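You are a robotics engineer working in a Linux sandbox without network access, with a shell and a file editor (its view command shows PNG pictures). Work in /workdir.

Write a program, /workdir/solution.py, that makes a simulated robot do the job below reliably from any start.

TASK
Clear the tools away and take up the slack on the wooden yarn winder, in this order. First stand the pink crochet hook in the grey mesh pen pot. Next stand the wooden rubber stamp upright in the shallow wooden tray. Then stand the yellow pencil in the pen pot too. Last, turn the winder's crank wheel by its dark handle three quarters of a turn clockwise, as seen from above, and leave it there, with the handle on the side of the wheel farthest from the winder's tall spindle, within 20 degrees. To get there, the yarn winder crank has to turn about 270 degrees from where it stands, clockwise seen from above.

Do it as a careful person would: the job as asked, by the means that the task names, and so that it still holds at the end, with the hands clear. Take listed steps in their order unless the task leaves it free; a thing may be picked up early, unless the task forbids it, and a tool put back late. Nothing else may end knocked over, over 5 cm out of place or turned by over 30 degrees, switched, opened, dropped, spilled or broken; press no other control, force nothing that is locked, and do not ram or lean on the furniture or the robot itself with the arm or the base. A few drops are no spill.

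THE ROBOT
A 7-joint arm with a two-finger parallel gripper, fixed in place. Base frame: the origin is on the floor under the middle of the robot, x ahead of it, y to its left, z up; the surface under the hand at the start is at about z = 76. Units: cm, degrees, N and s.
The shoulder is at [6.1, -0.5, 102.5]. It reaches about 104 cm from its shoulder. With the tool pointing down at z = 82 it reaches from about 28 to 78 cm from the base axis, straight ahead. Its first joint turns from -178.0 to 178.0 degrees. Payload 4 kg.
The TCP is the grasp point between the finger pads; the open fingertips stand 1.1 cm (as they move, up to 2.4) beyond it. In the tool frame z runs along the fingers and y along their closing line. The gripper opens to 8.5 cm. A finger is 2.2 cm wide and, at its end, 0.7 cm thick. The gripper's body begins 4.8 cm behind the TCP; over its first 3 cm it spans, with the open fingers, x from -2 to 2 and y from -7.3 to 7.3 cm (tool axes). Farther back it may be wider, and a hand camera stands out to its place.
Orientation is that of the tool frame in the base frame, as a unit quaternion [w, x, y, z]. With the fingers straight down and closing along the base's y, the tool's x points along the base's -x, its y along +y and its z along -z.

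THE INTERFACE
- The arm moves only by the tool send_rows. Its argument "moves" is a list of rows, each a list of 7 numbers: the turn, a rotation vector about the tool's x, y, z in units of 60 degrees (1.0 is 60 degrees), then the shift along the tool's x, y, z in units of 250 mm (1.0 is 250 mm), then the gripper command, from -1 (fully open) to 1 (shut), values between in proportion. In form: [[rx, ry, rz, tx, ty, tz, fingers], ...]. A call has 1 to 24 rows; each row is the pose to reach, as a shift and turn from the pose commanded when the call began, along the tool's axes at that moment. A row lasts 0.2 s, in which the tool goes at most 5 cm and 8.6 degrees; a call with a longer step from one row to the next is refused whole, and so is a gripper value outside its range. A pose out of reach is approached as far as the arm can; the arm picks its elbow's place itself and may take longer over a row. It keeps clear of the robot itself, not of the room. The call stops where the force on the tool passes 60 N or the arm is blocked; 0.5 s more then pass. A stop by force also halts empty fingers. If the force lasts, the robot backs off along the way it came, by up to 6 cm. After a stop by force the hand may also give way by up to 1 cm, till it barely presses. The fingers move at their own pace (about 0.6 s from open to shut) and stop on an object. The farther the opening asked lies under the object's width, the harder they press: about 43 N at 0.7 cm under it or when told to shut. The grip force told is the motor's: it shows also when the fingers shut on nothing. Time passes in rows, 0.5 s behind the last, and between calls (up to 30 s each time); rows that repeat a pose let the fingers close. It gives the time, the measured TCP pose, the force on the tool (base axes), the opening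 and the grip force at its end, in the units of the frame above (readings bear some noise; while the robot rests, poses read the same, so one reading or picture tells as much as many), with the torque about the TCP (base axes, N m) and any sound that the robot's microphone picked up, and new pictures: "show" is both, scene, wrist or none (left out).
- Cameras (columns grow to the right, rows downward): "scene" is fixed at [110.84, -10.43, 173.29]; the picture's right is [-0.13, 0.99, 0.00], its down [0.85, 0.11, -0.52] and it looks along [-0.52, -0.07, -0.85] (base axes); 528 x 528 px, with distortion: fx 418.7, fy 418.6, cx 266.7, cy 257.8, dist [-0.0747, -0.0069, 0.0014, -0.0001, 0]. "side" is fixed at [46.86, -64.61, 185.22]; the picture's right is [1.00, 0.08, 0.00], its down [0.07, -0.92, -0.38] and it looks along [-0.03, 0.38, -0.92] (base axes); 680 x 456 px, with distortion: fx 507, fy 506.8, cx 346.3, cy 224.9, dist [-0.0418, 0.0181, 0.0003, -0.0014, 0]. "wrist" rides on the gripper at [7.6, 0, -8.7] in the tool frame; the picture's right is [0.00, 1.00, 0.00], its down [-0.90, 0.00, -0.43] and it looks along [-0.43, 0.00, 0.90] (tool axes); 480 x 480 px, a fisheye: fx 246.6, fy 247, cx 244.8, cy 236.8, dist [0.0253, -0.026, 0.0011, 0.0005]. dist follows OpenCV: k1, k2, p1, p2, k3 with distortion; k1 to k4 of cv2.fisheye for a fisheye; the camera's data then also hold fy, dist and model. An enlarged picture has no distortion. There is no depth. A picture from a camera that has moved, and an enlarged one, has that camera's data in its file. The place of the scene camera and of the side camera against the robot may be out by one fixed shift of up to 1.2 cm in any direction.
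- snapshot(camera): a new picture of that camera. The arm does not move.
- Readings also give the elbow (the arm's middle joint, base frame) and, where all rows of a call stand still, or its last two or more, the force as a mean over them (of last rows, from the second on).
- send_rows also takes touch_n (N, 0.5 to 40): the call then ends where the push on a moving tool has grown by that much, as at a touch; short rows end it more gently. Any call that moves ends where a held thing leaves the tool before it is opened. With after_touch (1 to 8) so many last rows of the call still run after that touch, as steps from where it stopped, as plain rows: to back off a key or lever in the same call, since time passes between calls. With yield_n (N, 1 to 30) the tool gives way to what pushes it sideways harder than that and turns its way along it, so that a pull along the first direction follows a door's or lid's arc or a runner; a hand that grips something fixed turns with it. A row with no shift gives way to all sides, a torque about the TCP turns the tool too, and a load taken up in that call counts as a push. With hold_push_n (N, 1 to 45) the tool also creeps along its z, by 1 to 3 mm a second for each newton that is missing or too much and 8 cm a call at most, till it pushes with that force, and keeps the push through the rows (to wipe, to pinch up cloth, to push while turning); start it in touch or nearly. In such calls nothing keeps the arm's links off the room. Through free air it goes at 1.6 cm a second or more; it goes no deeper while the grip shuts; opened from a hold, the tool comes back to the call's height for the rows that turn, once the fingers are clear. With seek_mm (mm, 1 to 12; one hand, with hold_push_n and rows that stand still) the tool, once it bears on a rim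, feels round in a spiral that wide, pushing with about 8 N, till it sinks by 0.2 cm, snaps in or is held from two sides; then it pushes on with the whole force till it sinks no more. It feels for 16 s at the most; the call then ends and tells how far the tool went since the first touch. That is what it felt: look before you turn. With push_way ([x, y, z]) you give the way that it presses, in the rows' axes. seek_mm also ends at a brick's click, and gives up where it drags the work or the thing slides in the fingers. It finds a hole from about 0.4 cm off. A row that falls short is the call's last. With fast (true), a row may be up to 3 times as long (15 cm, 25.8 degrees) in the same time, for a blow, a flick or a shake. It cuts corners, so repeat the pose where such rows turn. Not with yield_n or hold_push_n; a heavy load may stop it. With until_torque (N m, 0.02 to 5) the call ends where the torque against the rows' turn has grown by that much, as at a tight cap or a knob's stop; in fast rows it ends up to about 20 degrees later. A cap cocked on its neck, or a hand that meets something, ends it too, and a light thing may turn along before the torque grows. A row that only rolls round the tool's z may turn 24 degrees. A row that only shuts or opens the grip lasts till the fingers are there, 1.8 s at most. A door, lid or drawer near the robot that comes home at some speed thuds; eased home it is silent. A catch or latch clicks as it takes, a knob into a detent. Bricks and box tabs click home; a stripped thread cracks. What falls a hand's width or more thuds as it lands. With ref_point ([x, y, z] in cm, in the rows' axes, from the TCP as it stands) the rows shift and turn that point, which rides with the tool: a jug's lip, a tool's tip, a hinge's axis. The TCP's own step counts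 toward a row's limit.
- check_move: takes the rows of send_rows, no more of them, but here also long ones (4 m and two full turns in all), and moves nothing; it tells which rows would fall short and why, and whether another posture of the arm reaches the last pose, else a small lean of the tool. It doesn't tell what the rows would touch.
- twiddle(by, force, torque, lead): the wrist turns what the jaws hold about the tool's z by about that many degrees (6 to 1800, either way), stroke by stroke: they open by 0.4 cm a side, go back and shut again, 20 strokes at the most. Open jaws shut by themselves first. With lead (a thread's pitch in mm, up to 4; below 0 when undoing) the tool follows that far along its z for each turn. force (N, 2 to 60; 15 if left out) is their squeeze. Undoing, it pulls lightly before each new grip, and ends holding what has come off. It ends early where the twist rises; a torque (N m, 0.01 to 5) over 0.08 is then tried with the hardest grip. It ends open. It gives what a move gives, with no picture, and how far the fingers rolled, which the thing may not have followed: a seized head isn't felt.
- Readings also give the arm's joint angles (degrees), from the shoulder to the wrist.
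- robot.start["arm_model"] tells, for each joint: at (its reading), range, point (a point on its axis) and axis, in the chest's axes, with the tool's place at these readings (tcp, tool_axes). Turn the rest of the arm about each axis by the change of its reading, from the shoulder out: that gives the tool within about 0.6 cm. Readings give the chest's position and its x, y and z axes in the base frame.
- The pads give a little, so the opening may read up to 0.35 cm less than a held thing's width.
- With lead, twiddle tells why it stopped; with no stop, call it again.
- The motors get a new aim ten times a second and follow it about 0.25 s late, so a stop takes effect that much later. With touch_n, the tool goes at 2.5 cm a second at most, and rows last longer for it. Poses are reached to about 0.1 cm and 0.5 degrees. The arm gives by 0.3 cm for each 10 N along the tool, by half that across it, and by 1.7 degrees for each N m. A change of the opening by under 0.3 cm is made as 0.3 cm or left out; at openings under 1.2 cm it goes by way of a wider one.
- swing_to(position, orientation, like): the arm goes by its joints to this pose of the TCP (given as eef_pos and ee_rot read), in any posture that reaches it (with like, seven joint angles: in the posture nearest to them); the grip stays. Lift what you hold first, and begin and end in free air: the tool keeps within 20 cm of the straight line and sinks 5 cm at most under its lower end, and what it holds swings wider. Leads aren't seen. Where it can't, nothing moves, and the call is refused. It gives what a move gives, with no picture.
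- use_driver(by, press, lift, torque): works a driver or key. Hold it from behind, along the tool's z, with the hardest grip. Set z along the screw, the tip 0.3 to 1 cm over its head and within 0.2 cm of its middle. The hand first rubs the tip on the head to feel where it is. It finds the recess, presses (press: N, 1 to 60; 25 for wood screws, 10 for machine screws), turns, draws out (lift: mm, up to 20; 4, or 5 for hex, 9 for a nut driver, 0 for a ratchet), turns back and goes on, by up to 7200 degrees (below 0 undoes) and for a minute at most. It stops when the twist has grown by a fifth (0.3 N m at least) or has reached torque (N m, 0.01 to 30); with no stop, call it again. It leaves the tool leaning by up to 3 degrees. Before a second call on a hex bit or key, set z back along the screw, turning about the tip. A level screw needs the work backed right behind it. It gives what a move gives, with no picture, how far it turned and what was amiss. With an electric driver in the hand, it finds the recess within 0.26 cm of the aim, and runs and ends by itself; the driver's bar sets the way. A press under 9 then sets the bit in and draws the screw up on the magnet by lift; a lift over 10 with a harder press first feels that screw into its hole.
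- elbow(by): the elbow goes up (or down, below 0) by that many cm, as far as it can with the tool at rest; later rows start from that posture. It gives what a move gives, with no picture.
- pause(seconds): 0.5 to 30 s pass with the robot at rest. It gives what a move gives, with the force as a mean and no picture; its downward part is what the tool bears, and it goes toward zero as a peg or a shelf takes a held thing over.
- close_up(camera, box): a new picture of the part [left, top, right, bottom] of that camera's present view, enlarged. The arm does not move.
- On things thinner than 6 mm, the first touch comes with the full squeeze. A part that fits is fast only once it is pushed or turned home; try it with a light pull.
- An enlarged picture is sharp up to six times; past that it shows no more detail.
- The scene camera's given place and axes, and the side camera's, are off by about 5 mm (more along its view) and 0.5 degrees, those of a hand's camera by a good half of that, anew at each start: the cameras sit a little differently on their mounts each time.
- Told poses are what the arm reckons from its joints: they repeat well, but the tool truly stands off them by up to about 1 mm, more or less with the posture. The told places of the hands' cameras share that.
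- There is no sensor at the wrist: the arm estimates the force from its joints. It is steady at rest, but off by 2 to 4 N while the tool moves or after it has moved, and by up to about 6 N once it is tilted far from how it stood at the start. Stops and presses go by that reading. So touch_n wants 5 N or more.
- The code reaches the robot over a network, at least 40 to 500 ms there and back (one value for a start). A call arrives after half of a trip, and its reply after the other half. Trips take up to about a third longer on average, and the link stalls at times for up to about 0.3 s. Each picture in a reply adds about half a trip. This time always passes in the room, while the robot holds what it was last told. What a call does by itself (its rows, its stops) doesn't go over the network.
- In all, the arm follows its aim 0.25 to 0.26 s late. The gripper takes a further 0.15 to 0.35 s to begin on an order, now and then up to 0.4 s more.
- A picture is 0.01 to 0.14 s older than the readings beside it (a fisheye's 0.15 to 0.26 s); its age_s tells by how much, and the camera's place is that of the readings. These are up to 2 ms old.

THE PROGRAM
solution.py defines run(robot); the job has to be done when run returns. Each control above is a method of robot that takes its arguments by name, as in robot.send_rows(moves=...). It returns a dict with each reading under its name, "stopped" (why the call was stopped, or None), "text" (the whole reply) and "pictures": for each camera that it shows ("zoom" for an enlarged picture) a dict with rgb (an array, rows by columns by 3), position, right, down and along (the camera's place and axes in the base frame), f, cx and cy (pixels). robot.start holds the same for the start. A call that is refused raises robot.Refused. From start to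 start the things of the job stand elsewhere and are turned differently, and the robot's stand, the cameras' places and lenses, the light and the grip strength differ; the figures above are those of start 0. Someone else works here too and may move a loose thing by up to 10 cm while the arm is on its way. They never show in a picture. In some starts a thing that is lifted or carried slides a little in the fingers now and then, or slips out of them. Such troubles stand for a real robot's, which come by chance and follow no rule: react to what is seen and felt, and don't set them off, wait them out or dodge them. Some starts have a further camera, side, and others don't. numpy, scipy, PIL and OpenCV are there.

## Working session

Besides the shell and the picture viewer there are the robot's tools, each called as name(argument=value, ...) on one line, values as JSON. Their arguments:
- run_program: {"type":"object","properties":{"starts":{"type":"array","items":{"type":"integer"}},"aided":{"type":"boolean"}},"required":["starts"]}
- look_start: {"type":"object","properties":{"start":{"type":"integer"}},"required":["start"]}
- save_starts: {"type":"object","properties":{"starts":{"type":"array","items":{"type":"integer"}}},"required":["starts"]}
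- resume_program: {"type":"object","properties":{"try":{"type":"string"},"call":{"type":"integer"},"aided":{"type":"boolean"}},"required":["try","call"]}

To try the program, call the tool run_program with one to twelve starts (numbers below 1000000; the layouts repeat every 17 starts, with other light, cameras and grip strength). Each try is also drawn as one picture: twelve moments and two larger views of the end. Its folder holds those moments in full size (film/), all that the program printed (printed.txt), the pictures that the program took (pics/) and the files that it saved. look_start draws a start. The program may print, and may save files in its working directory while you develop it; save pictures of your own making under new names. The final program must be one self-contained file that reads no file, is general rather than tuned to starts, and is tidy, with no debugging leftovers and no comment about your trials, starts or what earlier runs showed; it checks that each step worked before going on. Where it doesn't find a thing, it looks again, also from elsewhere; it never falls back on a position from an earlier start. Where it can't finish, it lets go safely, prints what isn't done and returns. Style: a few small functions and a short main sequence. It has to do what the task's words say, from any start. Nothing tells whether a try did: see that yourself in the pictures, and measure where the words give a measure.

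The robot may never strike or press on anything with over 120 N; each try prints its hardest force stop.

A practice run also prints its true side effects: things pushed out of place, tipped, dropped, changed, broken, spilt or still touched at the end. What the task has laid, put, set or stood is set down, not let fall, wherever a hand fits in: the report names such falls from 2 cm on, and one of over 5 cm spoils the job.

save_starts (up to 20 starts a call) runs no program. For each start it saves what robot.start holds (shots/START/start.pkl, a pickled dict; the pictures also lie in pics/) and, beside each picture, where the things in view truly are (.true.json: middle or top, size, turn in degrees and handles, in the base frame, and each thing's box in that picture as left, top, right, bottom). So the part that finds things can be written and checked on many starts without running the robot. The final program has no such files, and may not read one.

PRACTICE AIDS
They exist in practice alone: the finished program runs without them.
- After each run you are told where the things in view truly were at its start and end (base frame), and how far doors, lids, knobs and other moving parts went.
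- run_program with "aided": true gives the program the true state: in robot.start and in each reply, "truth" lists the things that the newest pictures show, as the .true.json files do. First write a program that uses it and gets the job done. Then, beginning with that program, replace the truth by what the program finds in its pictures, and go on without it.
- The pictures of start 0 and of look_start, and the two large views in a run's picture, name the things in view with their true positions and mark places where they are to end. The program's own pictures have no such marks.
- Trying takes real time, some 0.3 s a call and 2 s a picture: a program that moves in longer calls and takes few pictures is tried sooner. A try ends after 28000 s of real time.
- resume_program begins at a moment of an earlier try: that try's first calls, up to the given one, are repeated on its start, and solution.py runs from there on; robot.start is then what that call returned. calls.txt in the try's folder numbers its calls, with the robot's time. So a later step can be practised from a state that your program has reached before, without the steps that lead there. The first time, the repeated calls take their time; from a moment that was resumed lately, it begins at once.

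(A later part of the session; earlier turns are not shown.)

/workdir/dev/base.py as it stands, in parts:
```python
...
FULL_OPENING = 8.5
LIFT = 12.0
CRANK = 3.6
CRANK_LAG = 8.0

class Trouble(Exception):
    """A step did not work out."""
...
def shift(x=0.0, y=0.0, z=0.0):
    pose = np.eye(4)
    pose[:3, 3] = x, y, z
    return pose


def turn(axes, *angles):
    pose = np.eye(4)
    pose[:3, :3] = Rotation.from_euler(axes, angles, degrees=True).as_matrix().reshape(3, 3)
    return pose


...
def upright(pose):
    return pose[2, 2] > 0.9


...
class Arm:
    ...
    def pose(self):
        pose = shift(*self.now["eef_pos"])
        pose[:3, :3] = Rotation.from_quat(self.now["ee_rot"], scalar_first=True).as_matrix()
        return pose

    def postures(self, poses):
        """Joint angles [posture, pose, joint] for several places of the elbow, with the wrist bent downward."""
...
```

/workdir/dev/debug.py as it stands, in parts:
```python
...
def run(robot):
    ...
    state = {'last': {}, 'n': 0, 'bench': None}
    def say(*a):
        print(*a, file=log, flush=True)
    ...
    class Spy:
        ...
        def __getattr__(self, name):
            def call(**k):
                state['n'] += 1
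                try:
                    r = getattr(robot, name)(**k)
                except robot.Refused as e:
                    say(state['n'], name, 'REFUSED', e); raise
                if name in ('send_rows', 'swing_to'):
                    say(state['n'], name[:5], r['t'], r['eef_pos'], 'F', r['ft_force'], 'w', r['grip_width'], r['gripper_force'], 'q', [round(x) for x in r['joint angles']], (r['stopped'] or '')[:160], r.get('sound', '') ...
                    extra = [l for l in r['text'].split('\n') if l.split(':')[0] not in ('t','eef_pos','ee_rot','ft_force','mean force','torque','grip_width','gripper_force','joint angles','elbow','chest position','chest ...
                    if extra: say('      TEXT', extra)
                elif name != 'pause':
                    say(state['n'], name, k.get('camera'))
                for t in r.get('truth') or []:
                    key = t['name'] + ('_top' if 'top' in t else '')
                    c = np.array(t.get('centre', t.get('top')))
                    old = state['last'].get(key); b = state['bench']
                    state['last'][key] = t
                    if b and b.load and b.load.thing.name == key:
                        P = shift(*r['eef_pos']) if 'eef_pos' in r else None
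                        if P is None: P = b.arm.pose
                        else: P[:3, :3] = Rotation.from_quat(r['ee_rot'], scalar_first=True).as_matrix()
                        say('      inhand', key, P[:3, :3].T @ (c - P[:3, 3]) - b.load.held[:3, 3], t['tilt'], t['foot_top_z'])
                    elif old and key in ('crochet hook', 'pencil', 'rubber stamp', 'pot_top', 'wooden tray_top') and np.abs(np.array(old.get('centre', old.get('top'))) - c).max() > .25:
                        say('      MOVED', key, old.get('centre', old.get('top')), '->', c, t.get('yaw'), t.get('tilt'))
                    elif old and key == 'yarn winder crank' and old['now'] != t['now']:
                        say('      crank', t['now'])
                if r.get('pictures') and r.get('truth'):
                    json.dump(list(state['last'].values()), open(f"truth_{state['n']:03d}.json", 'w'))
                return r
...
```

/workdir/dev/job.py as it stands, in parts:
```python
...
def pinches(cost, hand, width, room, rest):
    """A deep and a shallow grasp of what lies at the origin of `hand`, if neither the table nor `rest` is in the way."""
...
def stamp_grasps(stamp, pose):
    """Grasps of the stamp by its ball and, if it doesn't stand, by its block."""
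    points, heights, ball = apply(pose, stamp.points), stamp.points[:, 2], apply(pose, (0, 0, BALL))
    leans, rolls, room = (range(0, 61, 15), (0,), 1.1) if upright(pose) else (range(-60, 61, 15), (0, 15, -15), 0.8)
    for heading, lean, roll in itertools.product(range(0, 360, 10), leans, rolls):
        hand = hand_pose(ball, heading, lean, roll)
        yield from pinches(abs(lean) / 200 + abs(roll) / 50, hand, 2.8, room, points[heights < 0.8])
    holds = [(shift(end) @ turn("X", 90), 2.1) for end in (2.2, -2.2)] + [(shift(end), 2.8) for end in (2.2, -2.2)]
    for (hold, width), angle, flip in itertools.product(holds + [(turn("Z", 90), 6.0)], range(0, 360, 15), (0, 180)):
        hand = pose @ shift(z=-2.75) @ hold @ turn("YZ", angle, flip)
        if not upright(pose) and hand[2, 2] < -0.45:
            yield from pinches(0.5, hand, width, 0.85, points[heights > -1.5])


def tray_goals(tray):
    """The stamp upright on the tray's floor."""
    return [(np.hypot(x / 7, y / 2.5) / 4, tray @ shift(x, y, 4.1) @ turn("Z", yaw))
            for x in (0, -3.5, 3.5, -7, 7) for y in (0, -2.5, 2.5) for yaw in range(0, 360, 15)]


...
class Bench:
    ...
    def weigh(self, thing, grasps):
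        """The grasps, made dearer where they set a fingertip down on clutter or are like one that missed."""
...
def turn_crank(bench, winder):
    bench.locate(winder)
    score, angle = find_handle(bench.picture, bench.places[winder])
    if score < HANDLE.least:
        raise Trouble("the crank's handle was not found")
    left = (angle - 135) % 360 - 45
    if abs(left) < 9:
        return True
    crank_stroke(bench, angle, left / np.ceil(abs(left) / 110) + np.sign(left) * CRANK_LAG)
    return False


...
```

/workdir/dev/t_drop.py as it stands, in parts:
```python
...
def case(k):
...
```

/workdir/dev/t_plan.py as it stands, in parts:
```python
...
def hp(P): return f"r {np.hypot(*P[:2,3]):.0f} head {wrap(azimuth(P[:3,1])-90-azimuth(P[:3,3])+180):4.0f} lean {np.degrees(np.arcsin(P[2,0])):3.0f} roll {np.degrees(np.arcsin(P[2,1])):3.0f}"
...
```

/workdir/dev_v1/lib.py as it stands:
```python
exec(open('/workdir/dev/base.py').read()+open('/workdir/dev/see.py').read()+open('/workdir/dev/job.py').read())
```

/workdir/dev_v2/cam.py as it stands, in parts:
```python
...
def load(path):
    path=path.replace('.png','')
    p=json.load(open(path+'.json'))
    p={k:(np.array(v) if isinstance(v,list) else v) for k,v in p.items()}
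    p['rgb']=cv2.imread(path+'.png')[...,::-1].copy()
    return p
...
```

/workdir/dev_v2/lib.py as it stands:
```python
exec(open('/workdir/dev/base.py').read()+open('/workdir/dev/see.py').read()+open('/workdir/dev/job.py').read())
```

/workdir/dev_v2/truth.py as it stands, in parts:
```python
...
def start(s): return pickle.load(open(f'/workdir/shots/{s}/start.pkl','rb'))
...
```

```bash
cd /workdir && cat > dev/t_why2.py <<'E'
import sys; sys.path.insert(0,'dev')
import t_drop
from t_plan import *
def sim(b,th,gr,go):
    P=b.places[th]; G=list(b.weigh(th,gr(th,P))); print(P[:3,3], b.arm.shoulder, b.arm.links)
    rows=[]
    for o in G:
        w=o.pose[:3,3]-b.arm.links[2]*o.pose[:3,2]-b.arm.shoulder
        J=b.arm.postures(np.array([o.pose,shift(z=LIFT)@o.pose]))[0]
        rows.append((np.linalg.norm(w),hp(o.pose),o.width,J.round().tolist()))
    rows.sort()
    for r in rows[:6]: print('   ',round(r[0],1),r[1:])
    raise Trouble()
t_drop.simulate=sim
for k in eval(sys.argv[1]): print(t_drop.case(k))
E
export OMP_NUM_THREADS=1; python3 dev/t_why2.py "[20,51,62,86]"
```

```text
[38.95 85.96 77.6 ] [  6.    -0.02 102.47] [42.07 31.44 30.95]
    81.6 ('r 92 head    2 lean  15 roll  -0', 2.1, [[68.0, 85.0, -0.0, 0.0, 1.0, 80.0, -2.0], [68.0, 77.0, -0.0, 0.0, 1.0, 88.0, -2.0]])
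    81.6 ('r 92 head -178 lean -15 roll   0', 2.1, [[68.0, 85.0, -0.0, 0.0, 1.0, 80.0, 178.0], [68.0, 77.0, -0.0, 0.0, 1.0, 88.0, 178.0]])
    81.7 ('r 92 head    2 lean  15 roll  -0', 2.1, [[68.0, 86.0, -0.0, 0.0, 1.0, 79.0, -2.0], [68.0, 77.0, -0.0, 0.0, 1.0, 88.0, -2.0]])
    81.7 ('r 92 head -178 lean -15 roll   0', 2.1, [[68.0, 86.0, -0.0, 0.0, 1.0, 79.0, 178.0], [68.0, 77.0, -0.0, 0.0, 1.0, 88.0, 178.0]])
    81.7 ('r 94 head   69 lean  15 roll  14', 2.8, [[67.0, 86.0, -0.0, 0.0, -10.0, 75.0, 72.0], [67.0, 78.0, -0.0, 0.0, -9.0, 83.0, 70.0]])
    81.7 ('r 94 head -111 lean -15 roll -14', 2.8, [[67.0, 86.0, -0.0, 0.0, -10.0, 75.0, -108.0], [67.0, 78.0, -0.0, 0.0, -9.0, 83.0, -110.0]])
20 s15 flat [ 10. -12.] r94 ball 90: FAIL
[ 80.09 -42.45  78.45] [  6.01   0.01 102.48] [42.08 31.44 30.95]
    74.6 ('r 88 head   59 lean  54 roll   0', 2.8, [[-50.0, 94.0, -0.0, 0.0, -54.0, 78.0, 87.0], [-50.0, 85.0, -0.0, 0.0, -53.0, 84.0, 80.0]])
    74.6 ('r 88 head -121 lean -54 roll   0', 2.8, [[-50.0, 94.0, -0.0, 0.0, -54.0, 78.0, -93.0], [-50.0, 85.0, -0.0, 0.0, -53.0, 84.0, -100.0]])
    74.8 ('r 89 head   58 lean  54 roll   0', 2.8, [[-49.0, 91.0, -0.0, 0.0, -53.0, 79.0, 84.0], [-49.0, 82.0, -0.0, 0.0, -52.0, 85.0, 76.0]])
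    74.8 ('r 89 head -122 lean -54 roll   0', 2.8, [[-49.0, 91.0, -0.0, 0.0, -53.0, 79.0, -96.0], [-49.0, 82.0, -0.0, 0.0, -52.0, 85.0, -104.0]])
    74.9 ('r 89 head   58 lean  54 roll   0', 2.8, [[-48.0, 92.0, -0.0, 0.0, -53.0, 79.0, 84.0], [-48.0, 83.0, -0.0, 0.0, -52.0, 84.0, 76.0]])
    74.9 ('r 89 head -122 lean -54 roll   0', 2.8, [[-48.0, 92.0, -0.0, 0.0, -53.0, 79.0, -96.0], [-48.0, 83.0, -0.0, 0.0, -52.0, 84.0, -104.0]])
51 s6 end [ 8. -2.] r91 ball 57: FAIL
[85.47 31.62 79.2 ] [  6.    -0.01 102.49] [42.08 31.45 30.95]
    73.4 ('r 90 head  -62 lean  30 roll -13', 2.8, [[30.0, 83.0, -0.0, 8.0, 27.0, 70.0, -81.0], [30.0, 77.0, -0.0, 0.0, 26.0, 82.0, -75.0]])
    73.4 ('r 90 head  118 lean -30 roll  13', 2.8, [[30.0, 83.0, -0.0, 8.0, 27.0, 70.0, 99.0], [30.0, 77.0, -0.0, 0.0, 26.0, 82.0, 105.0]])
    73.6 ('r 91 head  -62 lean  30 roll -13', 2.8, [[29.0, 87.0, -0.0, 0.0, 27.0, 73.0, -79.0], [29.0, 77.0, -0.0, 0.0, 26.0, 81.0, -75.0]])
    73.6 ('r 91 head  118 lean -30 roll  13', 2.8, [[29.0, 87.0, -0.0, 0.0, 27.0, 73.0, 101.0], [29.0, 77.0, -0.0, 0.0, 26.0, 81.0, 105.0]])
    74.1 ('r 90 head   55 lean  60 roll  -7', 2.8, [[1.0, 95.0, -0.0, 0.0, -61.0, 75.0, 79.0], [1.0, 86.0, -0.0, 0.0, -60.0, 80.0, 71.0]])
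    74.1 ('r 90 head -125 lean -60 roll   7', 2.8, [[1.0, 95.0, -0.0, 0.0, -61.0, 75.0, -101.0], [1.0, 86.0, -0.0, 0.0, -60.0, 80.0, -109.0]])
62 s7 lean [-12.  -2.] r91 ball -92: FAIL
[32.47 84.93 78.45] [  6.01  -0.01 102.5 ] [42.08 31.44 30.95]
    73.6 ('r 90 head    4 lean  28 roll -21', 2.1, [[66.0, 86.0, -0.0, 0.0, -24.0, 67.0, 6.0], [66.0, 77.0, -0.0, 0.0, -23.0, 75.0, 2.0]])
    73.6 ('r 90 head -176 lean -28 roll  21', 2.1, [[66.0, 86.0, -0.0, 0.0, -24.0, 67.0, -174.0], [66.0, 77.0, -0.0, 0.0, -23.0, 75.0, -178.0]])
    78.5 ('r 91 head   69 lean  15 roll  14', 2.8, [[68.0, 86.0, -0.0, 0.0, -9.0, 75.0, 71.0], [68.0, 77.0, -0.0, 0.0, -9.0, 84.0, 70.0]])
    78.5 ('r 91 head -111 lean -15 roll -14', 2.8, [[68.0, 86.0, -0.0, 0.0, -9.0, 75.0, -109.0], [68.0, 77.0, -0.0, 0.0, -9.0, 84.0, -110.0]])
    79.6 ('r 91 head   79 lean  15 roll  14', 2.8, [[67.0, 86.0, -0.0, 0.0, -13.0, 77.0, 82.0], [67.0, 77.0, -0.0, 0.0, -13.0, 86.0, 80.0]])
    79.6 ('r 91 head -101 lean -15 roll -14', 2.8, [[67.0, 86.0, -0.0, 0.0, -13.0, 77.0, -98.0], [67.0, 77.0, -0.0, 0.0, -13.0, 86.0, -100.0]])
86 s16 end [-15.  11.] r91 ball -85: FAIL
```

```bash
cd /workdir && python3 - <<'E'
p='dev/job.py'; s=open(p).read()
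old=s[s.index("    holds = [(shift(end)"):s.index("def tray_goals")]
new='''    holds = [(0.5, turn("Z", 90), 6.0)]
    for end in (2.2, -2.2, 2.6, -2.6):
        holds += [(abs(end) - 1.7, shift(end), 2.8), (abs(end) - 1.7, shift(end) @ turn("X", 90), 2.1)]
    for (cost, hold, width), angle, flip in itertools.product(holds, range(0, 360, 15), (0, 180)):
        hand = pose @ shift(z=-2.75) @ hold @ turn("YZ", angle, flip)
        if not upright(pose) and hand[2, 2] < -0.45:
            yield from pinches(cost, hand, width, 0.85, points[heights > -1.5])


'''
s=s.replace(old,new)
open(p,'w').write(s)
p='dev/debug.py'; s=open(p).read()
s=s.replace('''                try:
                    r = getattr(robot, name)(**k)
''','''                b = state['bench']; drop = False
                if FORCE and name == 'send_rows' and b and b.load:
                    left = budget[b.load.thing.name]
                    if left and left[0] < len(k['moves']):
                        i = left.pop(0); rows = [list(m) for m in k['moves'][:i + 3]]
                        rows += [rows[-1]] * (i + 3 - len(rows))
                        g = max(-1, 1 - 2 * (b.arm.now['grip_width'] + 2) / FULL_OPENING)
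                        rows = [m[:6] + [g if j >= i else m[6]] for j, m in enumerate(rows)][:24]
                        say('      note FORCED DROP of', b.load.thing.name, 'at row', i)
                        robot.send_rows(moves=rows); robot.pause(seconds=1); k = dict(moves=[[0] * 6 + [1]] * 2); drop = True
                    elif left: left[0] -= len(k['moves'])
                try:
                    r = getattr(robot, name)(**k)
                    if drop: r['stopped'] = 'forced drop'
''')
s=s.replace('''    def say(*a):''','''    rng = np.random.default_rng(int(robot.start['pictures']['wrist']['rgb'].sum()) + FORCE)
    budget = {n: [int(rng.integers(1, m))] for n, m in (('crochet hook', 28), ('rubber stamp', 24), ('pencil', 28))}
    def say(*a):''')
open(p,'w').write(s)
E
cat > dev/build.sh <<'E'
#!/bin/bash
cd /workdir; cat dev/base.py dev/see.py dev/job.py > dev/final.py
if [ "$1" = final ]; then cp dev/final.py solution.py; else (cat dev/final.py; echo "FORCE = ${1:-0}"; cat dev/debug.py) > solution.py; fi
python3 -c "import solution"
E
export OMP_NUM_THREADS=1; python3 dev/t_drop.py "[10,20,51,62,86]" | cut -c1-220; dev/build.sh 1
```

```text
10 s13 flat [-8. -3.] r84 ball 29: FAIL
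20 s15 flat [ 10. -12.] r94 ball 90: FAIL
51 s6 end [ 8. -2.] r91 ball 57: [0.9/1.2 r 89 head -33 lean 54 roll 21 w2.1 | 4.6 r 76 head 61 lean 54 roll 21 ] [0.7/0.9 r 73 head 140 lean -45 roll 0 w2.8 | 0.2 r 84 head 53 lean 65 roll -8 ]
62 s7 lean [-12.  -2.] r91 ball -92: FAIL
86 s16 end [-15.  11.] r91 ball -85: [1.9/2.4 r 90 head -176 lean -41 roll 21 w2.1 | 3.5 r 57 head 118 lean -41 roll 21 ] [0.2/0.6 r 54 head -127 lean -45 roll 0 w2.8 | 0.3 r 80 head -44 lean 61 roll 19 ]
```

run_program(starts=[1700,1701,1702,1703,1704,1705], aided=true)

```text
start 1700: the program ran to its end; ended at 430 s after 210 calls; force stops 0; side effects: none; picture: runs/016_start1700/film.png
truly, at the start (base frame, cm): crochet hook middle [51.1, -4.5, 76.3], turned 159.0 degrees; pot top [75.1, -30.9, 76.4], turned -29.0 degrees; rubber stamp middle [31.9, -55.9, 79.8], turned 20.0 degrees; wooden tray top [85.3, -9.9, 76.3], turned 156.0 degrees; pencil middle [59.2, -22.4, 76.4], turned -152.0 degrees; yarn winder crank middle [29.5, -47.1, 79.4], turned to 0.0 degrees (shut 0.0, open 360.0); ink pad middle [30.0, -31.5, 76.8], turned -180.0 degrees; yarn winder spindle middle [41.5, -47.5, 83.0], turned to 0.0 degrees (shut 0.0, open 360.0); index card middle [44.5, -27.5, 76.1], turned -177.0 degrees; box lid middle [52.5, -61.5, 83.1], turned -176.0 degrees; desk lamp switch middle [36.3, -71.9, 78.2], slid to -0.0 (shut 0.0, open 0.2); loose yarn middle [57.9, -40.7, 77.3]
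truly, at the end (base frame, cm): crochet hook middle [76.3, -30.5, 82.8], turned 33.0 degrees; pot top [75.3, -30.8, 76.4], turned -29.0 degrees; rubber stamp middle [85.3, -9.7, 80.2], turned 82.0 degrees; wooden tray top [85.3, -9.9, 76.3], turned 156.0 degrees; pencil middle [76.2, -29.3, 83.7], turned 28.0 degrees; yarn winder crank middle [29.1, -47.5, 79.4], turned to 274.4 degrees (shut 0.0, open 360.0); yarn winder spindle middle [41.5, -47.5, 83.0], turned to 823.2 degrees (shut 0.0, open 360.0); loose yarn middle [50.7, -42.0, 79.4]; ink pad middle [30.0, -31.5, 76.8], turned -180.0 degrees; box lid middle [52.5, -61.5, 83.1], turned -176.0 degrees; index card middle [44.5, -27.5, 76.1], turned -177.0 degrees; gift box middle [52.5, -61.5, 80.1], turned -176.0 degrees; desk lamp middle [44.4, -74.5, 98.8], turned 105.0 degrees; desk lamp switch middle [36.3, -71.9, 78.2], slid to -0.0 (shut 0.0, open 0.2); kitchen scale tare button middle [64.5, -63.9, 77.9], slid to -0.0 (shut 0.0, open 0.2)
truly, parts that move: yarn winder crank turns from 0 (shut) to 360 (open) degrees: 0 at the start, -0.2 to 274.4 on the way, 274.4 at the end; yarn winder spindle turns from 0 (shut) to 360 (open) degrees: 0 at the start, -0.7 to 823.2 on the way, 823.2 at the end; desk lamp switch slides from 0 (shut) to 2 (open) mm: -0 at the start, -0 to -0 on the way, -0 at the end; kitchen scale tare button slides from 0 (shut) to 2 (open) mm: -0 at the start, -0 to -0 on the way, -0 at the end; cream second upper arch turns from 0 (shut) to 180 (open) degrees: 168 at the start, 168 to 168 on the way, 168 at the end; cream second lower arch turns from 0 (shut) to 180 (open) degrees: 168 at the start, 168 to 168 on the way, 168 at the end
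the crochet hook slipped out
the rubber stamp slipped out
the pencil slipped out
stopped in row 16: the held thing left the tool; the commanded pose is now the measured one
Done.

start 1701: the program ran to its end; ended at 445 s after 195 calls; force stops 0; side effects: none; picture: runs/016_start1701/film.png
truly, at the start (base frame, cm): crochet hook middle [34.5, 32.7, 76.3], turned 59.0 degrees; pot top [57.7, 58.7, 76.4], turned -17.0 degrees; rubber stamp middle [54.1, 37.5, 79.8], turned 172.0 degrees; wooden tray top [37.1, 70.7, 76.3], turned -57.0 degrees; pencil middle [45.6, 14.6, 76.4], turned -55.0 degrees; yarn winder crank middle [77.1, 9.5, 79.4], turned to 0.0 degrees (shut 0.0, open 360.0); index card middle [57.5, 24.5, 76.1], turned -87.0 degrees; ink pad middle [61.5, 10.0, 76.8], turned -90.0 degrees; pen pot middle [57.7, 58.7, 80.9], turned -17.0 degrees
truly, at the end (base frame, cm): crochet hook middle [57.4, 59.8, 82.8], turned 91.0 degrees; pot top [57.7, 58.7, 76.4], turned -17.0 degrees; rubber stamp middle [36.9, 71.5, 80.2], turned -161.0 degrees; wooden tray top [36.9, 71.3, 76.3], turned -56.0 degrees; pencil middle [56.6, 60.2, 83.7], turned 93.0 degrees; yarn winder crank middle [77.5, 9.1, 79.4], turned to 264.2 degrees (shut 0.0, open 360.0); yarn winder spindle middle [77.5, 21.5, 83.0], turned to 792.6 degrees (shut 0.0, open 360.0); loose yarn middle [71.9, 30.9, 79.3]; ink pad middle [61.5, 10.0, 76.8], turned -90.0 degrees; index card middle [57.5, 24.5, 76.1], turned -87.0 degrees; box lid middle [91.5, 32.5, 83.1], turned -86.0 degrees; gift box middle [91.5, 32.5, 80.1], turned -86.0 degrees; desk lamp middle [104.5, 24.4, 98.8], turned -165.0 degrees; desk lamp switch middle [101.9, 16.2, 78.2], slid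 to -0.0 (shut 0.0, open 0.2); kitchen scale tare button middle [93.9, 44.5, 77.9], slid to -0.0 (shut 0.0, open 0.2)
truly, parts that move: yarn winder crank turns from 0 (shut) to 360 (open) degrees: 0 at the start, -0.3 to 264.2 on the way, 264.2 at the end; yarn winder spindle turns from 0 (shut) to 360 (open) degrees: 0 at the start, -0.9 to 792.6 on the way, 792.6 at the end; kitchen scale tare button slides from 0 (shut) to 2 (open) mm: -0 at the start, -0 to -0 on the way, -0 at the end; desk lamp switch slides from 0 (shut) to 2 (open) mm: -0 at the start, -0 to -0 on the way, -0 at the end; cream second upper arch turns from 0 (shut) to 180 (open) degrees: 168 at the start, 168 to 168 on the way, 168 at the end; cream second lower arch turns from 0 (shut) to 180 (open) degrees: 168 at the start, 168 to 168 on the way, 168 at the end
the crochet hook slipped out
the rubber stamp slipped out
the pencil slipped out
Done.

start 1702: the program ran to its end; ended at 503 s after 241 calls; force stops 0; side effects: none; picture: runs/016_start1702/film.png
truly, at the start (base frame, cm): crochet hook middle [34.0, -27.7, 76.3], turned 144.0 degrees; pot top [84.9, -37.3, 76.4], turned 5.0 degrees; rubber stamp middle [51.1, -47.6, 79.8], turned -21.0 degrees; wooden tray top [89.5, -19.4, 76.3], turned -169.0 degrees; pencil middle [55.8, -21.2, 76.4], turned -81.0 degrees; yarn winder crank middle [34.5, -57.1, 79.4], turned to 0.0 degrees (shut 0.0, open 360.0); ink pad middle [35.0, -41.5, 76.8], turned 180.0 degrees; yarn winder spindle middle [46.5, -57.5, 83.0], turned to 0.0 degrees (shut 0.0, open 360.0); index card middle [49.5, -37.5, 76.1], turned -177.0 degrees
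truly, at the end (base frame, cm): crochet hook middle [86.6, -38.1, 83.0], turned 151.0 degrees; pot top [84.9, -37.3, 76.4], turned 5.0 degrees; rubber stamp middle [89.9, -19.4, 80.2], turned -152.0 degrees; wooden tray top [89.5, -19.4, 76.3], turned -169.0 degrees; pencil middle [86.5, -37.2, 83.6], turned 10.0 degrees; yarn winder crank middle [34.1, -57.5, 79.4], turned to 274.2 degrees (shut 0.0, open 360.0); yarn winder spindle middle [46.5, -57.5, 83.0], turned to 822.7 degrees (shut 0.0, open 360.0); loose yarn middle [55.7, -52.0, 79.4]; ink pad middle [35.0, -41.5, 76.8], turned 180.0 degrees; box lid middle [57.5, -71.5, 83.1], turned -176.0 degrees; index card middle [49.5, -37.6, 76.1], turned -177.0 degrees; gift box middle [57.5, -71.5, 80.1], turned -176.0 degrees; desk lamp middle [49.4, -84.5, 98.8], turned 105.0 degrees; desk lamp switch middle [41.3, -81.9, 78.2], slid to -0.0 (shut 0.0, open 0.2); kitchen scale tare button middle [69.5, -73.9, 77.9], slid to -0.0 (shut 0.0, open 0.2)
truly, parts that move: yarn winder crank turns from 0 (shut) to 360 (open) degrees: 0 at the start, 0 to 274.2 on the way, 274.2 at the end; yarn winder spindle turns from 0 (shut) to 360 (open) degrees: 0 at the start, 0 to 822.7 on the way, 822.7 at the end; desk lamp switch slides from 0 (shut) to 2 (open) mm: -0 at the start, -0 to -0 on the way, -0 at the end; kitchen scale tare button slides from 0 (shut) to 2 (open) mm: -0 at the start, -0 to -0 on the way, -0 at the end; cream second upper arch turns from 0 (shut) to 180 (open) degrees: 168 at the start, 168 to 168 on the way, 168 at the end; cream second lower arch turns from 0 (shut) to 180 (open) degrees: 168 at the start, 168 to 168 on the way, 168 at the end
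the crochet hook slipped out
the rubber stamp slipped out
the pencil slipped out
stopped in row 16: the held thing left the tool; the commanded pose is now the measured one
Done.

start 1703: the program ran to its end; ended at 451 s after 202 calls; force stops 0; side effects: none; picture: runs/016_start1703/film.png
truly, at the start (base frame, cm): crochet hook middle [4.1, -37.2, 76.3], turned -115.0 degrees; pot top [33.8, -42.3, 76.4], turned 51.0 degrees; rubber stamp middle [36.1, -73.7, 79.8], turned -121.0 degrees; wooden tray top [61.5, -47.3, 76.3], turned 170.0 degrees; pencil middle [20.7, -35.7, 76.4], turned -54.0 degrees; yarn winder crank middle [4.5, -72.1, 79.4], turned to 0.0 degrees (shut 0.0, open 360.0); index card middle [19.5, -52.5, 76.1], turned -177.0 degrees; pen pot middle [33.8, -42.3, 80.9], turned 51.0 degrees; ink pad middle [5.0, -56.5, 76.8], turned 180.0 degrees; yarn winder spindle middle [16.5, -72.5, 83.0], turned to 0.0 degrees (shut 0.0, open 360.0); loose yarn middle [32.9, -65.7, 77.3]
truly, at the end (base frame, cm): crochet hook middle [33.6, -43.4, 82.7], turned -102.0 degrees; pot top [33.8, -42.3, 76.4], turned 51.0 degrees; rubber stamp middle [62.4, -46.9, 80.2], turned -114.0 degrees; wooden tray top [61.5, -47.3, 76.3], turned 170.0 degrees; pencil middle [34.5, -44.1, 83.6], turned 75.0 degrees; yarn winder crank middle [4.0, -72.5, 79.4], turned to 273.7 degrees (shut 0.0, open 360.0); yarn winder spindle middle [16.5, -72.5, 83.0], turned to 821.2 degrees (shut 0.0, open 360.0); loose yarn middle [25.7, -66.8, 79.4]; ink pad middle [5.0, -56.5, 76.8], turned 180.0 degrees; index card middle [19.5, -52.5, 76.1], turned -177.0 degrees; box lid middle [27.5, -86.5, 83.1], turned -176.0 degrees; gift box middle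 [27.5, -86.5, 80.1], turned -176.0 degrees; desk lamp middle [19.4, -99.5, 98.8], turned 105.0 degrees; desk lamp switch middle [11.2, -96.9, 78.2], slid to -0.0 (shut 0.0, open 0.2); pen pot middle [33.8, -42.3, 80.9], turned 51.0 degrees; kitchen scale tare button middle [39.5, -88.9, 77.9], slid to -0.0 (shut 0.0, open 0.2)
truly, parts that move: yarn winder crank turns from 0 (shut) to 360 (open) degrees: 0 at the start, 0 to 273.7 on the way, 273.7 at the end; yarn winder spindle turns from 0 (shut) to 360 (open) degrees: 0 at the start, 0 to 821.2 on the way, 821.2 at the end; desk lamp switch slides from 0 (shut) to 2 (open) mm: -0 at the start, -0 to -0 on the way, -0 at the end; kitchen scale tare button slides from 0 (shut) to 2 (open) mm: -0 at the start, -0 to -0 on the way, -0 at the end; cream second upper arch turns from 0 (shut) to 180 (open) degrees: 168 at the start, 168 to 168 on the way, 168 at the end; cream second lower arch turns from 0 (shut) to 180 (open) degrees: 168 at the start, 168 to 168 on the way, 168 at the end
the crochet hook slipped out
the rubber stamp slipped out
the pencil slipped out
Done.

start 1704: the program ran to its end; ended at 436 s after 200 calls; force stops 0; side effects: none; picture: runs/016_start1704/film.png
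truly, at the start (base frame, cm): crochet hook middle [27.6, 35.9, 76.3], turned 117.0 degrees; pot top [35.2, 52.9, 76.4], turned 177.0 degrees; rubber stamp middle [80.5, 23.9, 79.8], turned -44.0 degrees; wooden tray top [40.0, 78.6, 76.3], turned -145.0 degrees; pencil middle [37.4, 22.0, 76.4], turned 4.0 degrees; yarn winder crank middle [72.1, 14.5, 79.4], turned to 0.0 degrees (shut 0.0, open 360.0); ink pad middle [56.5, 15.0, 76.8], turned -90.0 degrees
truly, at the end (base frame, cm): crochet hook middle [34.6, 53.8, 82.7], turned 116.0 degrees; pot top [35.2, 52.9, 76.4], turned 176.0 degrees; rubber stamp middle [39.5, 78.2, 80.2], turned -47.0 degrees; wooden tray top [40.0, 78.6, 76.3], turned -145.0 degrees; pencil middle [35.3, 54.8, 83.7], turned 121.0 degrees; yarn winder crank middle [72.5, 14.1, 79.4], turned to 273.5 degrees (shut 0.0, open 360.0); yarn winder spindle middle [72.5, 26.5, 83.0], turned to 820.5 degrees (shut 0.0, open 360.0); loose yarn middle [67.0, 35.7, 79.4]; ink pad middle [56.5, 15.0, 76.8], turned -90.0 degrees; index card middle [52.5, 29.5, 76.1], turned -87.0 degrees; box lid middle [86.5, 37.5, 83.1], turned -86.0 degrees; gift box middle [86.5, 37.5, 80.1], turned -86.0 degrees; desk lamp middle [99.5, 29.4, 98.8], turned -165.0 degrees; desk lamp switch middle [96.9, 21.2, 78.2], slid to -0.0 (shut 0.0, open 0.2); kitchen scale tare button middle [88.9, 49.5, 77.9], slid to -0.0 (shut 0.0, open 0.2)
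truly, parts that move: yarn winder crank turns from 0 (shut) to 360 (open) degrees: 0 at the start, -0.8 to 273.5 on the way, 273.5 at the end; yarn winder spindle turns from 0 (shut) to 360 (open) degrees: 0 at the start, -2.5 to 820.5 on the way, 820.5 at the end; desk lamp switch slides from 0 (shut) to 2 (open) mm: -0 at the start, -0 to -0 on the way, -0 at the end; kitchen scale tare button slides from 0 (shut) to 2 (open) mm: -0 at the start, -0 to -0 on the way, -0 at the end; cream second upper arch turns from 0 (shut) to 180 (open) degrees: 168 at the start, 168 to 168 on the way, 168 at the end; cream second lower arch turns from 0 (shut) to 180 (open) degrees: 168 at the start, 168 to 168 on the way, 168 at the end
the crochet hook slipped out
the rubber stamp slipped out
the fingers did not close on the pencil
the pencil slipped out
the arm fell short
Done.

start 1705: the program ran to its end; ended at 478 s after 201 calls; force stops 0; side effects: none; picture: runs/016_start1705/film.png
truly, at the start (base frame, cm): crochet hook middle [43.6, 30.7, 76.3], turned 10.0 degrees; pot top [61.3, 34.7, 76.4], turned -11.0 degrees; rubber stamp middle [69.9, 24.5, 80.0], turned -145.0 degrees; wooden tray top [46.8, 64.9, 76.3], turned 50.0 degrees; pencil middle [40.0, 17.2, 76.4], turned -42.0 degrees; yarn winder crank middle [82.1, 4.5, 79.4], turned to 0.0 degrees (shut 0.0, open 360.0); ink pad middle [66.5, 5.0, 76.8], turned -90.0 degrees
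truly, at the end (base frame, cm): crochet hook middle [60.6, 35.8, 82.7], turned 97.0 degrees; pot top [61.3, 34.7, 76.4], turned -11.0 degrees; rubber stamp middle [47.1, 65.2, 80.2], turned 81.0 degrees; wooden tray top [46.8, 64.9, 76.3], turned 50.0 degrees; pencil middle [61.4, 36.2, 83.5], turned -79.0 degrees; yarn winder crank middle [82.5, 4.1, 79.4], turned to 263.8 degrees (shut 0.0, open 360.0); yarn winder spindle middle [82.5, 16.5, 83.0], turned to 791.3 degrees (shut 0.0, open 360.0); ink pad middle [66.5, 5.0, 76.8], turned -90.0 degrees; loose yarn middle [76.9, 25.9, 79.3]; index card middle [62.5, 19.5, 76.1], turned -87.0 degrees; pen pot middle [61.3, 34.7, 80.9], turned -11.0 degrees; box lid middle [96.5, 27.5, 83.1], turned -86.0 degrees; gift box middle [96.5, 27.5, 80.1], turned -86.0 degrees; desk lamp middle [109.5, 19.4, 98.8], turned -165.0 degrees; desk lamp switch middle [106.9, 11.2, 78.2], slid to -0.0 (shut 0.0, open 0.2)
truly, parts that move: yarn winder crank turns from 0 (shut) to 360 (open) degrees: 0 at the start, 0 to 263.8 on the way, 263.8 at the end; yarn winder spindle turns from 0 (shut) to 360 (open) degrees: 0 at the start, 0 to 791.3 on the way, 791.3 at the end; desk lamp switch slides from 0 (shut) to 2 (open) mm: -0 at the start, -0 to -0 on the way, -0 at the end; kitchen scale tare button slides from 0 (shut) to 2 (open) mm: -0 at the start, -0 to -0 on the way, -0 at the end; cream second upper arch turns from 0 (shut) to 180 (open) degrees: 168 at the start, 168 to 168 on the way, 168 at the end; cream second lower arch turns from 0 (shut) to 180 (open) degrees: 168 at the start, 168 to 168 on the way, 168 at the end
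the crochet hook slipped out
the rubber stamp slipped out
the pencil slipped out
Done.
```

```bash
cd /workdir; python3 dev/summ.py 016 | sed 's/crank [-0-9.]* //g; s/[0-9]*:grip 1\.[89][0-9]* [0-9.]*N //g; s/note the [a-z ]* slipped out//g; s/[0-9]*:grip 0.0 [0-9.]*N [0-9]*:STOP z[0-9.]* forced drop//g' | cut -c1-620; grep -h "held thing left" -B6 -A6 runs/016_start1700/log.txt | cut -c1-190 | tail -16; grep -h "fell short" -B5 -A3 runs/016_start1704/log.txt | cut -c1-220
```

```text
== runs/016_start1700
19:grip 0.61 34.9N note FORCED DROP of crochet hook at row 2  22:hand[4.  1.3 8.1] 12 [75.9, 76.7]  39:grip 0.61 35.4N 39:MOVED crochet hook [54.4, -6.7, 76.3] -> [54.4 -7. 76.3] 151.0 24 42:hand[-1.4 -0.1 -0.2] 50 [81.1, 88.1] 51:MOVED crochet hook [75.3, -31.0, 84.5] -> [ 76.2 -30.5 82.8] 32.0 55 DOWN
 72:grip 2.85 36.8N 73:hand[-0.2  0.  -0.1] 13 [79.7, 88.1] note FORCED DROP of rubber stamp at row 4  74:hand[-11.6   6.6  11.5] 0 [76.0, 83.6]  94:grip 2.77 36.6N 95:hand[-0.4  0.   0.3] 2 [79.7, 87.4] DOWN
 119:grip 0.76 37.0N note FORCED DROP of pencil at row 12  122:hand[-1.8  4.1  7.8] 18 [75.9, 76.9]  137:grip 0.68 36.4N 140:hand[-0.2 -0.  -0.1] 73 [89.7, 106.2] 148:MOVED pencil [75.5, -29.5, 84.5] -> [ 76.2 -29.3 83.7] 28.0 63 DOWN
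 166:STOP z84.6 stopped in row 16: the held thing left the tool; the commanded pose is note stopped in row 16: the held thing left the tool; the commanded pose is now the measured one note Done.
== runs/016_start1701
19:grip 0.6 23.3N 22:hand[-0.1 -0.  -0.1] 70 [87.9, 102.5] note FORCED DROP of crochet hook at row 0  25:hand[8.5 0.3 8.4] 57 [76.3, 89.2]  45:grip 2.85 25.1N note FORCED DROP of rubber stamp at row 12  46:hand[-2.4 -7.6  5.4] 90 [76.4, 79.2]  67:grip 2.13 24.9N 67:MOVED wooden tray_top [37.1, 70.7, 76.3] -> [36.9 71.3 76.3] -56.0 None 68:hand[0.2 0.  0.1] 88 [84.1, 87.2] DOWN
 89:grip 2.85 25.2N 90:hand[0.  0.  0.2] 4 [79.4, 87.2] DOWN
 114:grip 0.75 24.8N note FORCED DROP of pencil at row 9  117:hand[-5.   2.1  5.7] 108 [75.9, 76.9]  133:grip 0.75 24.8N 136:hand[ 0.3 -0.   0.2] 63 [81.0, 88.3] 145:MOVED pencil [56.4, 59.9, 84.5] -> [56.6 60.2 83.7] 93.0 80 DOWN
 162:F13 note Done.
== runs/016_start1702
19:grip 0.6 23.0N note FORCED DROP of crochet hook at row 2  22:hand[ 0.2 -0.5  6.7] 12 [75.9, 76.7]  40:grip 0.6 22.6N 43:hand[-0.1 -0.1 -0.1] 35 [81.9, 90.5] 53:MOVED crochet hook [85.0, -37.4, 83.8] -> [ 86.8 -38.2 83.2] 151.0 65 DOWN
 76:grip 2.84 24.0N note FORCED DROP of rubber stamp at row 13  77:hand[-16.4  16.1   4.8] 90 [76.0, 78.8]  97:grip 2.72 24.6N 98:hand[-0.4  0.   0.1] 91 [84.4, 87.3] DOWN
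 118:grip 2.84 23.9N 119:hand[-0.3  0.1 -0.1] 2 [79.9, 87.8] DOWN
 127:see rubber stamp 0.45 err[ 0.39 -0.05] 143:grip 0.72 23.2N note FORCED DROP of pencil at row 18  146:hand[32.   4.7 -4.7] 54 [75.8, 76.9]  151:search pencil none (0.0s) 151:see pencil 0.81 err[0.22 1.38] 166:grip 0.72 24.1N 169:hand[-0.1 -0.  -0. ] 88 [81.4, 87.2] 178:MOVED pencil [85.0, -38.5, 84.9] -> [ 86.5 -37.2 83.6] 10.0 89 DOWN
 197:STOP z84.6 stopped in row 16: the held thing left the tool; the commanded pose is note stopped in row 16: the held thing left the tool; the commanded pose is now the measured one note Done.
== runs/016_start1703
18:grip 0.59 20.6N note FORCED DROP of crochet hook at row 16  21:hand[8.4 0.6 9. ] 125 [76.3, 89.1]  42:grip 2.81 21.9N 42:MOVED rubber stamp [36.1, -73.7, 79.8] -> [ 36.3 -73.4 80. ] -121.0 5 note FORCED DROP of rubber stamp at row 6  43:hand[-4.9 15.2  4.5] 110 [74.2, 82.4]  64:grip 2.85 21.8N 64:MOVED rubber stamp [53.1, -70.4, 78.3] -> [ 53.6 -70.4 78.3] 100.0 110 65:hand[-0.2  0.1 -0. ] 109 [78.8, 87.0] DOWN
 85:grip 2.77 21.5N 85:MOVED rubber stamp [37.9, -59.6, 78.3] -> [ 37.9 -59.2 78.3] 29.0 111 86:hand[-0.2  0.1 -0.4] 3 [80.4, 88.2] DOWN
 111:grip 0.66 21.8N 111:MOVED pencil [20.7, -35.7, 76.4] -> [ 21.2 -35.3 76.5] -53.0 22 note FORCED DROP of pencil at row 9  114:hand[-1.8 -4.4 14.3] 72 [75.9, 76.9]  119:see pencil 0.85 err[1.3  0.49] 129:grip 0.7 21.8N 129:MOVED pencil [26.8, -37.5, 76.4] -> [ 26.7 -37.2 76.4] 15.0 48 132:hand[-0.7  0.4 -0.3] 75 [90.1, 106.6] 140:MOVED pencil [34.4, -44.2, 84.5] -> [ 34.5 -44.1 83.6] 75.0 60 DOWN
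 note Done.
== runs/016_start1704
18:grip 0.59 38.0N 21:hand[-0.1 -0.2 -0.1] 70 [88.0, 102.5] note FORCED DROP of crochet hook at row 0  28:hand[ 4.7 -0.3  4.6] 54 [76.4, 89.1]  49:grip 2.8 39.9N 50:hand[-0.  -0.2 -0.2] 6 [80.4, 88.6] note FORCED DROP of rubber stamp at row 3  51:hand[-6.2  4.6 -3. ] 0 [76.0, 83.6]  72:grip 2.87 39.6N 73:hand[-0.6 -0.2  0.4] 6 [79.6, 87.7] 75:MOVED rubber stamp [39.8, 78.2, 80.4] -> [39.5 78.2 80.2] -47.0 0 DOWN
 81:see rubber stamp 0.48 err[ 0.38 -0.02] 96:MOVED pencil [37.4, 22.0, 76.4] -> [39.4 15. 76.4] 3.0 90 98:grip 0.0 29.1N note the fingers did not close on the pencil 108:see pencil 0.49 err[ 0.77 -0.21] 119:grip 0.66 39.0N 119:MOVED pencil [39.4, 15.0, 76.4] -> [39.4 15.3 76.4] 3.0 84 122:hand[ 0.2 -0.2  0.1] 62 [81.8, 87.4] note FORCED DROP of pencil at row 6  123:hand[1.1 8.  8.9] 54 [75.8, 76.9]  139:grip 0.66 38.7N 142:hand[ 0.8 -0.4  0.2] 87 [89.3, 105.8] 150:MOVED pencil [35.7, 54.7, 84.5] -> [35.3 54.8 83.7] 121.0 86 DOWN
 note the arm fell short note Done.
== runs/016_start1705
18:grip 0.59 22.5N note FORCED DROP of crochet hook at row 1  21:hand[-2.2 -0.   5.6] 12 [75.9, 76.7]  37:grip 0.59 22.7N 37:MOVED crochet hook [43.5, 30.7, 76.3] -> [43.5 30.2 76.3] 10.0 7 40:hand[-0.2  0.2  0.1] 20 [87.8, 89.7] 49:MOVED crochet hook [61.1, 35.3, 84.0] -> [60.6 35.8 82.7] 97.0 106 DOWN
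 70:grip 2.75 24.1N note FORCED DROP of rubber stamp at row 8  71:hand[-4.9 -2.2  6.1] 90 [76.0, 78.8]  73:TEXT ['out of reach, approached as far as the arm can: row 7 (row 7: joint 4 at its end (1 is at the shoulder); short by 0.8 cm and 0.0 degrees)'] 89:grip 2.84 24.0N 90:hand[-0.2  0.1  0.5] 57 [80.3, 89.7] DOWN
 99:see rubber stamp 0.46 err[-0.26  0.1 ] 115:grip 0.77 23.5N 118:hand[-0.9  0.1 -0.4] 39 [81.8, 87.8] note FORCED DROP of pencil at row 4  119:hand[-4.9 13.  14.7] 18 [75.9, 76.9]  124:see pencil 0.21 err[0.13 0.61] 124:see pencil 0.63 err[-2.74 -1.44] 138:grip 0.77 23.5N 141:hand[-0.6  0.2 -0.2] 27 [81.7, 89.2] 150:MOVED pencil [62.2, 36.5, 84.6] -> [61.4 36.2 83.5] -79.0 58 DOWN
 note Done.
161 send_ 349.3 [34.38, -42.91, 102.3] F [1.3, 0.9, -0.2] w 4.48 0.1 q [-56, 22, 1, 84, -2, 64, 7]  
162 send_ 350.7 [29.69, -44.1, 92.64] F [2.2, 0.6, 1.7] w 4.48 0.0 q [-62, 32, 0, 86, 0, 62, 24]  
163 send_ 351.7 [29.73, -44.17, 88.56] F [1.7, -0.6, 1.2] w 4.48 0.2 q [-62, 35, 0, 89, 0, 56, 24]  
164 send_ 353.9 [29.73, -44.19, 84.56] F [0.8, 1.5, 0.7] w 4.48 0.0 q [-62, 38, 0, 92, 0, 50, 24]  
165 send_ 355.4 [29.76, -44.12, 84.59] F [4.0, 3.4, 0.2] w 1.82 17.7 q [-62, 38, 0, 92, 0, 50, 24]  
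      crank -0.2
166 send_ 360.0 [34.28, -47.9, 84.64] F [5.2, 2.7, 0.3] w 1.6 2.4 q [-60, 44, 0, 79, -1, 56, 22] stopped in row 16: the held thing left the tool; the commanded pose is now the measured one 
      crank 80.1
     note stopped in row 16: the held thing left the tool; the commanded pose is now the measured one 
167 send_ 361.8 [34.31, -47.93, 84.65] F [0.3, 1.6, 0.5] w 4.07 0.0 q [-60, 44, 0, 79, -1, 56, 22]  
      crank 80.3
168 send_ 363.9 [33.92, -48.0, 96.65] F [1.6, -0.1, -0.8] w 4.07 0.0 q [-60, 37, 1, 69, -1, 74, 22]  
169 send_ 365.1 [34.47, -42.81, 102.27] F [0.9, -1.2, 0.3] w 4.07 0.0 q [-55, 22, 3, 84, -2, 64, 7]  
171 snapshot wrist
     search yarn winder 0.60 [ 29.7  -47.74  76.  ] yaw 0 up 1.0 err [ 0.2  -0.24] (1.8s)
165 send_ 375.5 [68.85, 14.0, 84.6] F [1.5, -1.5, -0.2] w 4.48 0.1 q [7, 50, -5, 67, -3, 55, 43]  
166 send_ 376.9 [68.74, 14.18, 84.63] F [-1.9, 0.9, 1.4] w 1.85 20.1 q [7, 50, -5, 67, -3, 56, 43]  
      crank -0.8
167 send_ 381.5 [72.81, 18.71, 84.63] F [-3.8, 10.3, -0.8] w 1.89 19.2 q [11, 57, -5, 52, -3, 63, 40]  
      crank 86.3
     note the arm fell short 
168 send_ 383.3 [72.8, 18.72, 84.63] F [1.3, -3.1, -0.1] w 4.38 0.0 q [11, 57, -5, 52, -3, 62, 39]  
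      crank 86.2
169 send_ 385.3 [73.24, 17.43, 96.68] F [-0.5, -1.6, -0.4] w 4.38 0.0 q [10, 53, -4, 38, -2, 81, 39]  
```

```bash
cd /workdir && sed -i 's|np.ceil(abs(left) / 110)|np.ceil(abs(left) / 80)|' dev/job.py && sed -i 's/^CRANK_LAG = 8.0/CRANK_LAG = 7.0/' dev/base.py && dev/build.sh 2 && cat > dev/res.py <<'E'
# end-state check from a run's reply text saved in the try folder
import sys,glob,os
for d in sorted(glob.glob(f'runs/{sys.argv[1]}*'))[:1]: print(os.listdir(d))
E
python3 dev/res.py 016 | cut -c1-300
```

```text
['truth_182.json', 'truth_045.json', 'truth_142.json', 'log.txt', 'film', 'truth_015.json', 'truth_126.json', 'truth_028.json', 'truth_133.json', 'calls.txt', 'truth_031.json', 'truth_121.json', 'solution.py', 'truth_204.json', 'truth_153.json', 'truth_171.json', 'truth_035.json', 'truth_062.json', 
```

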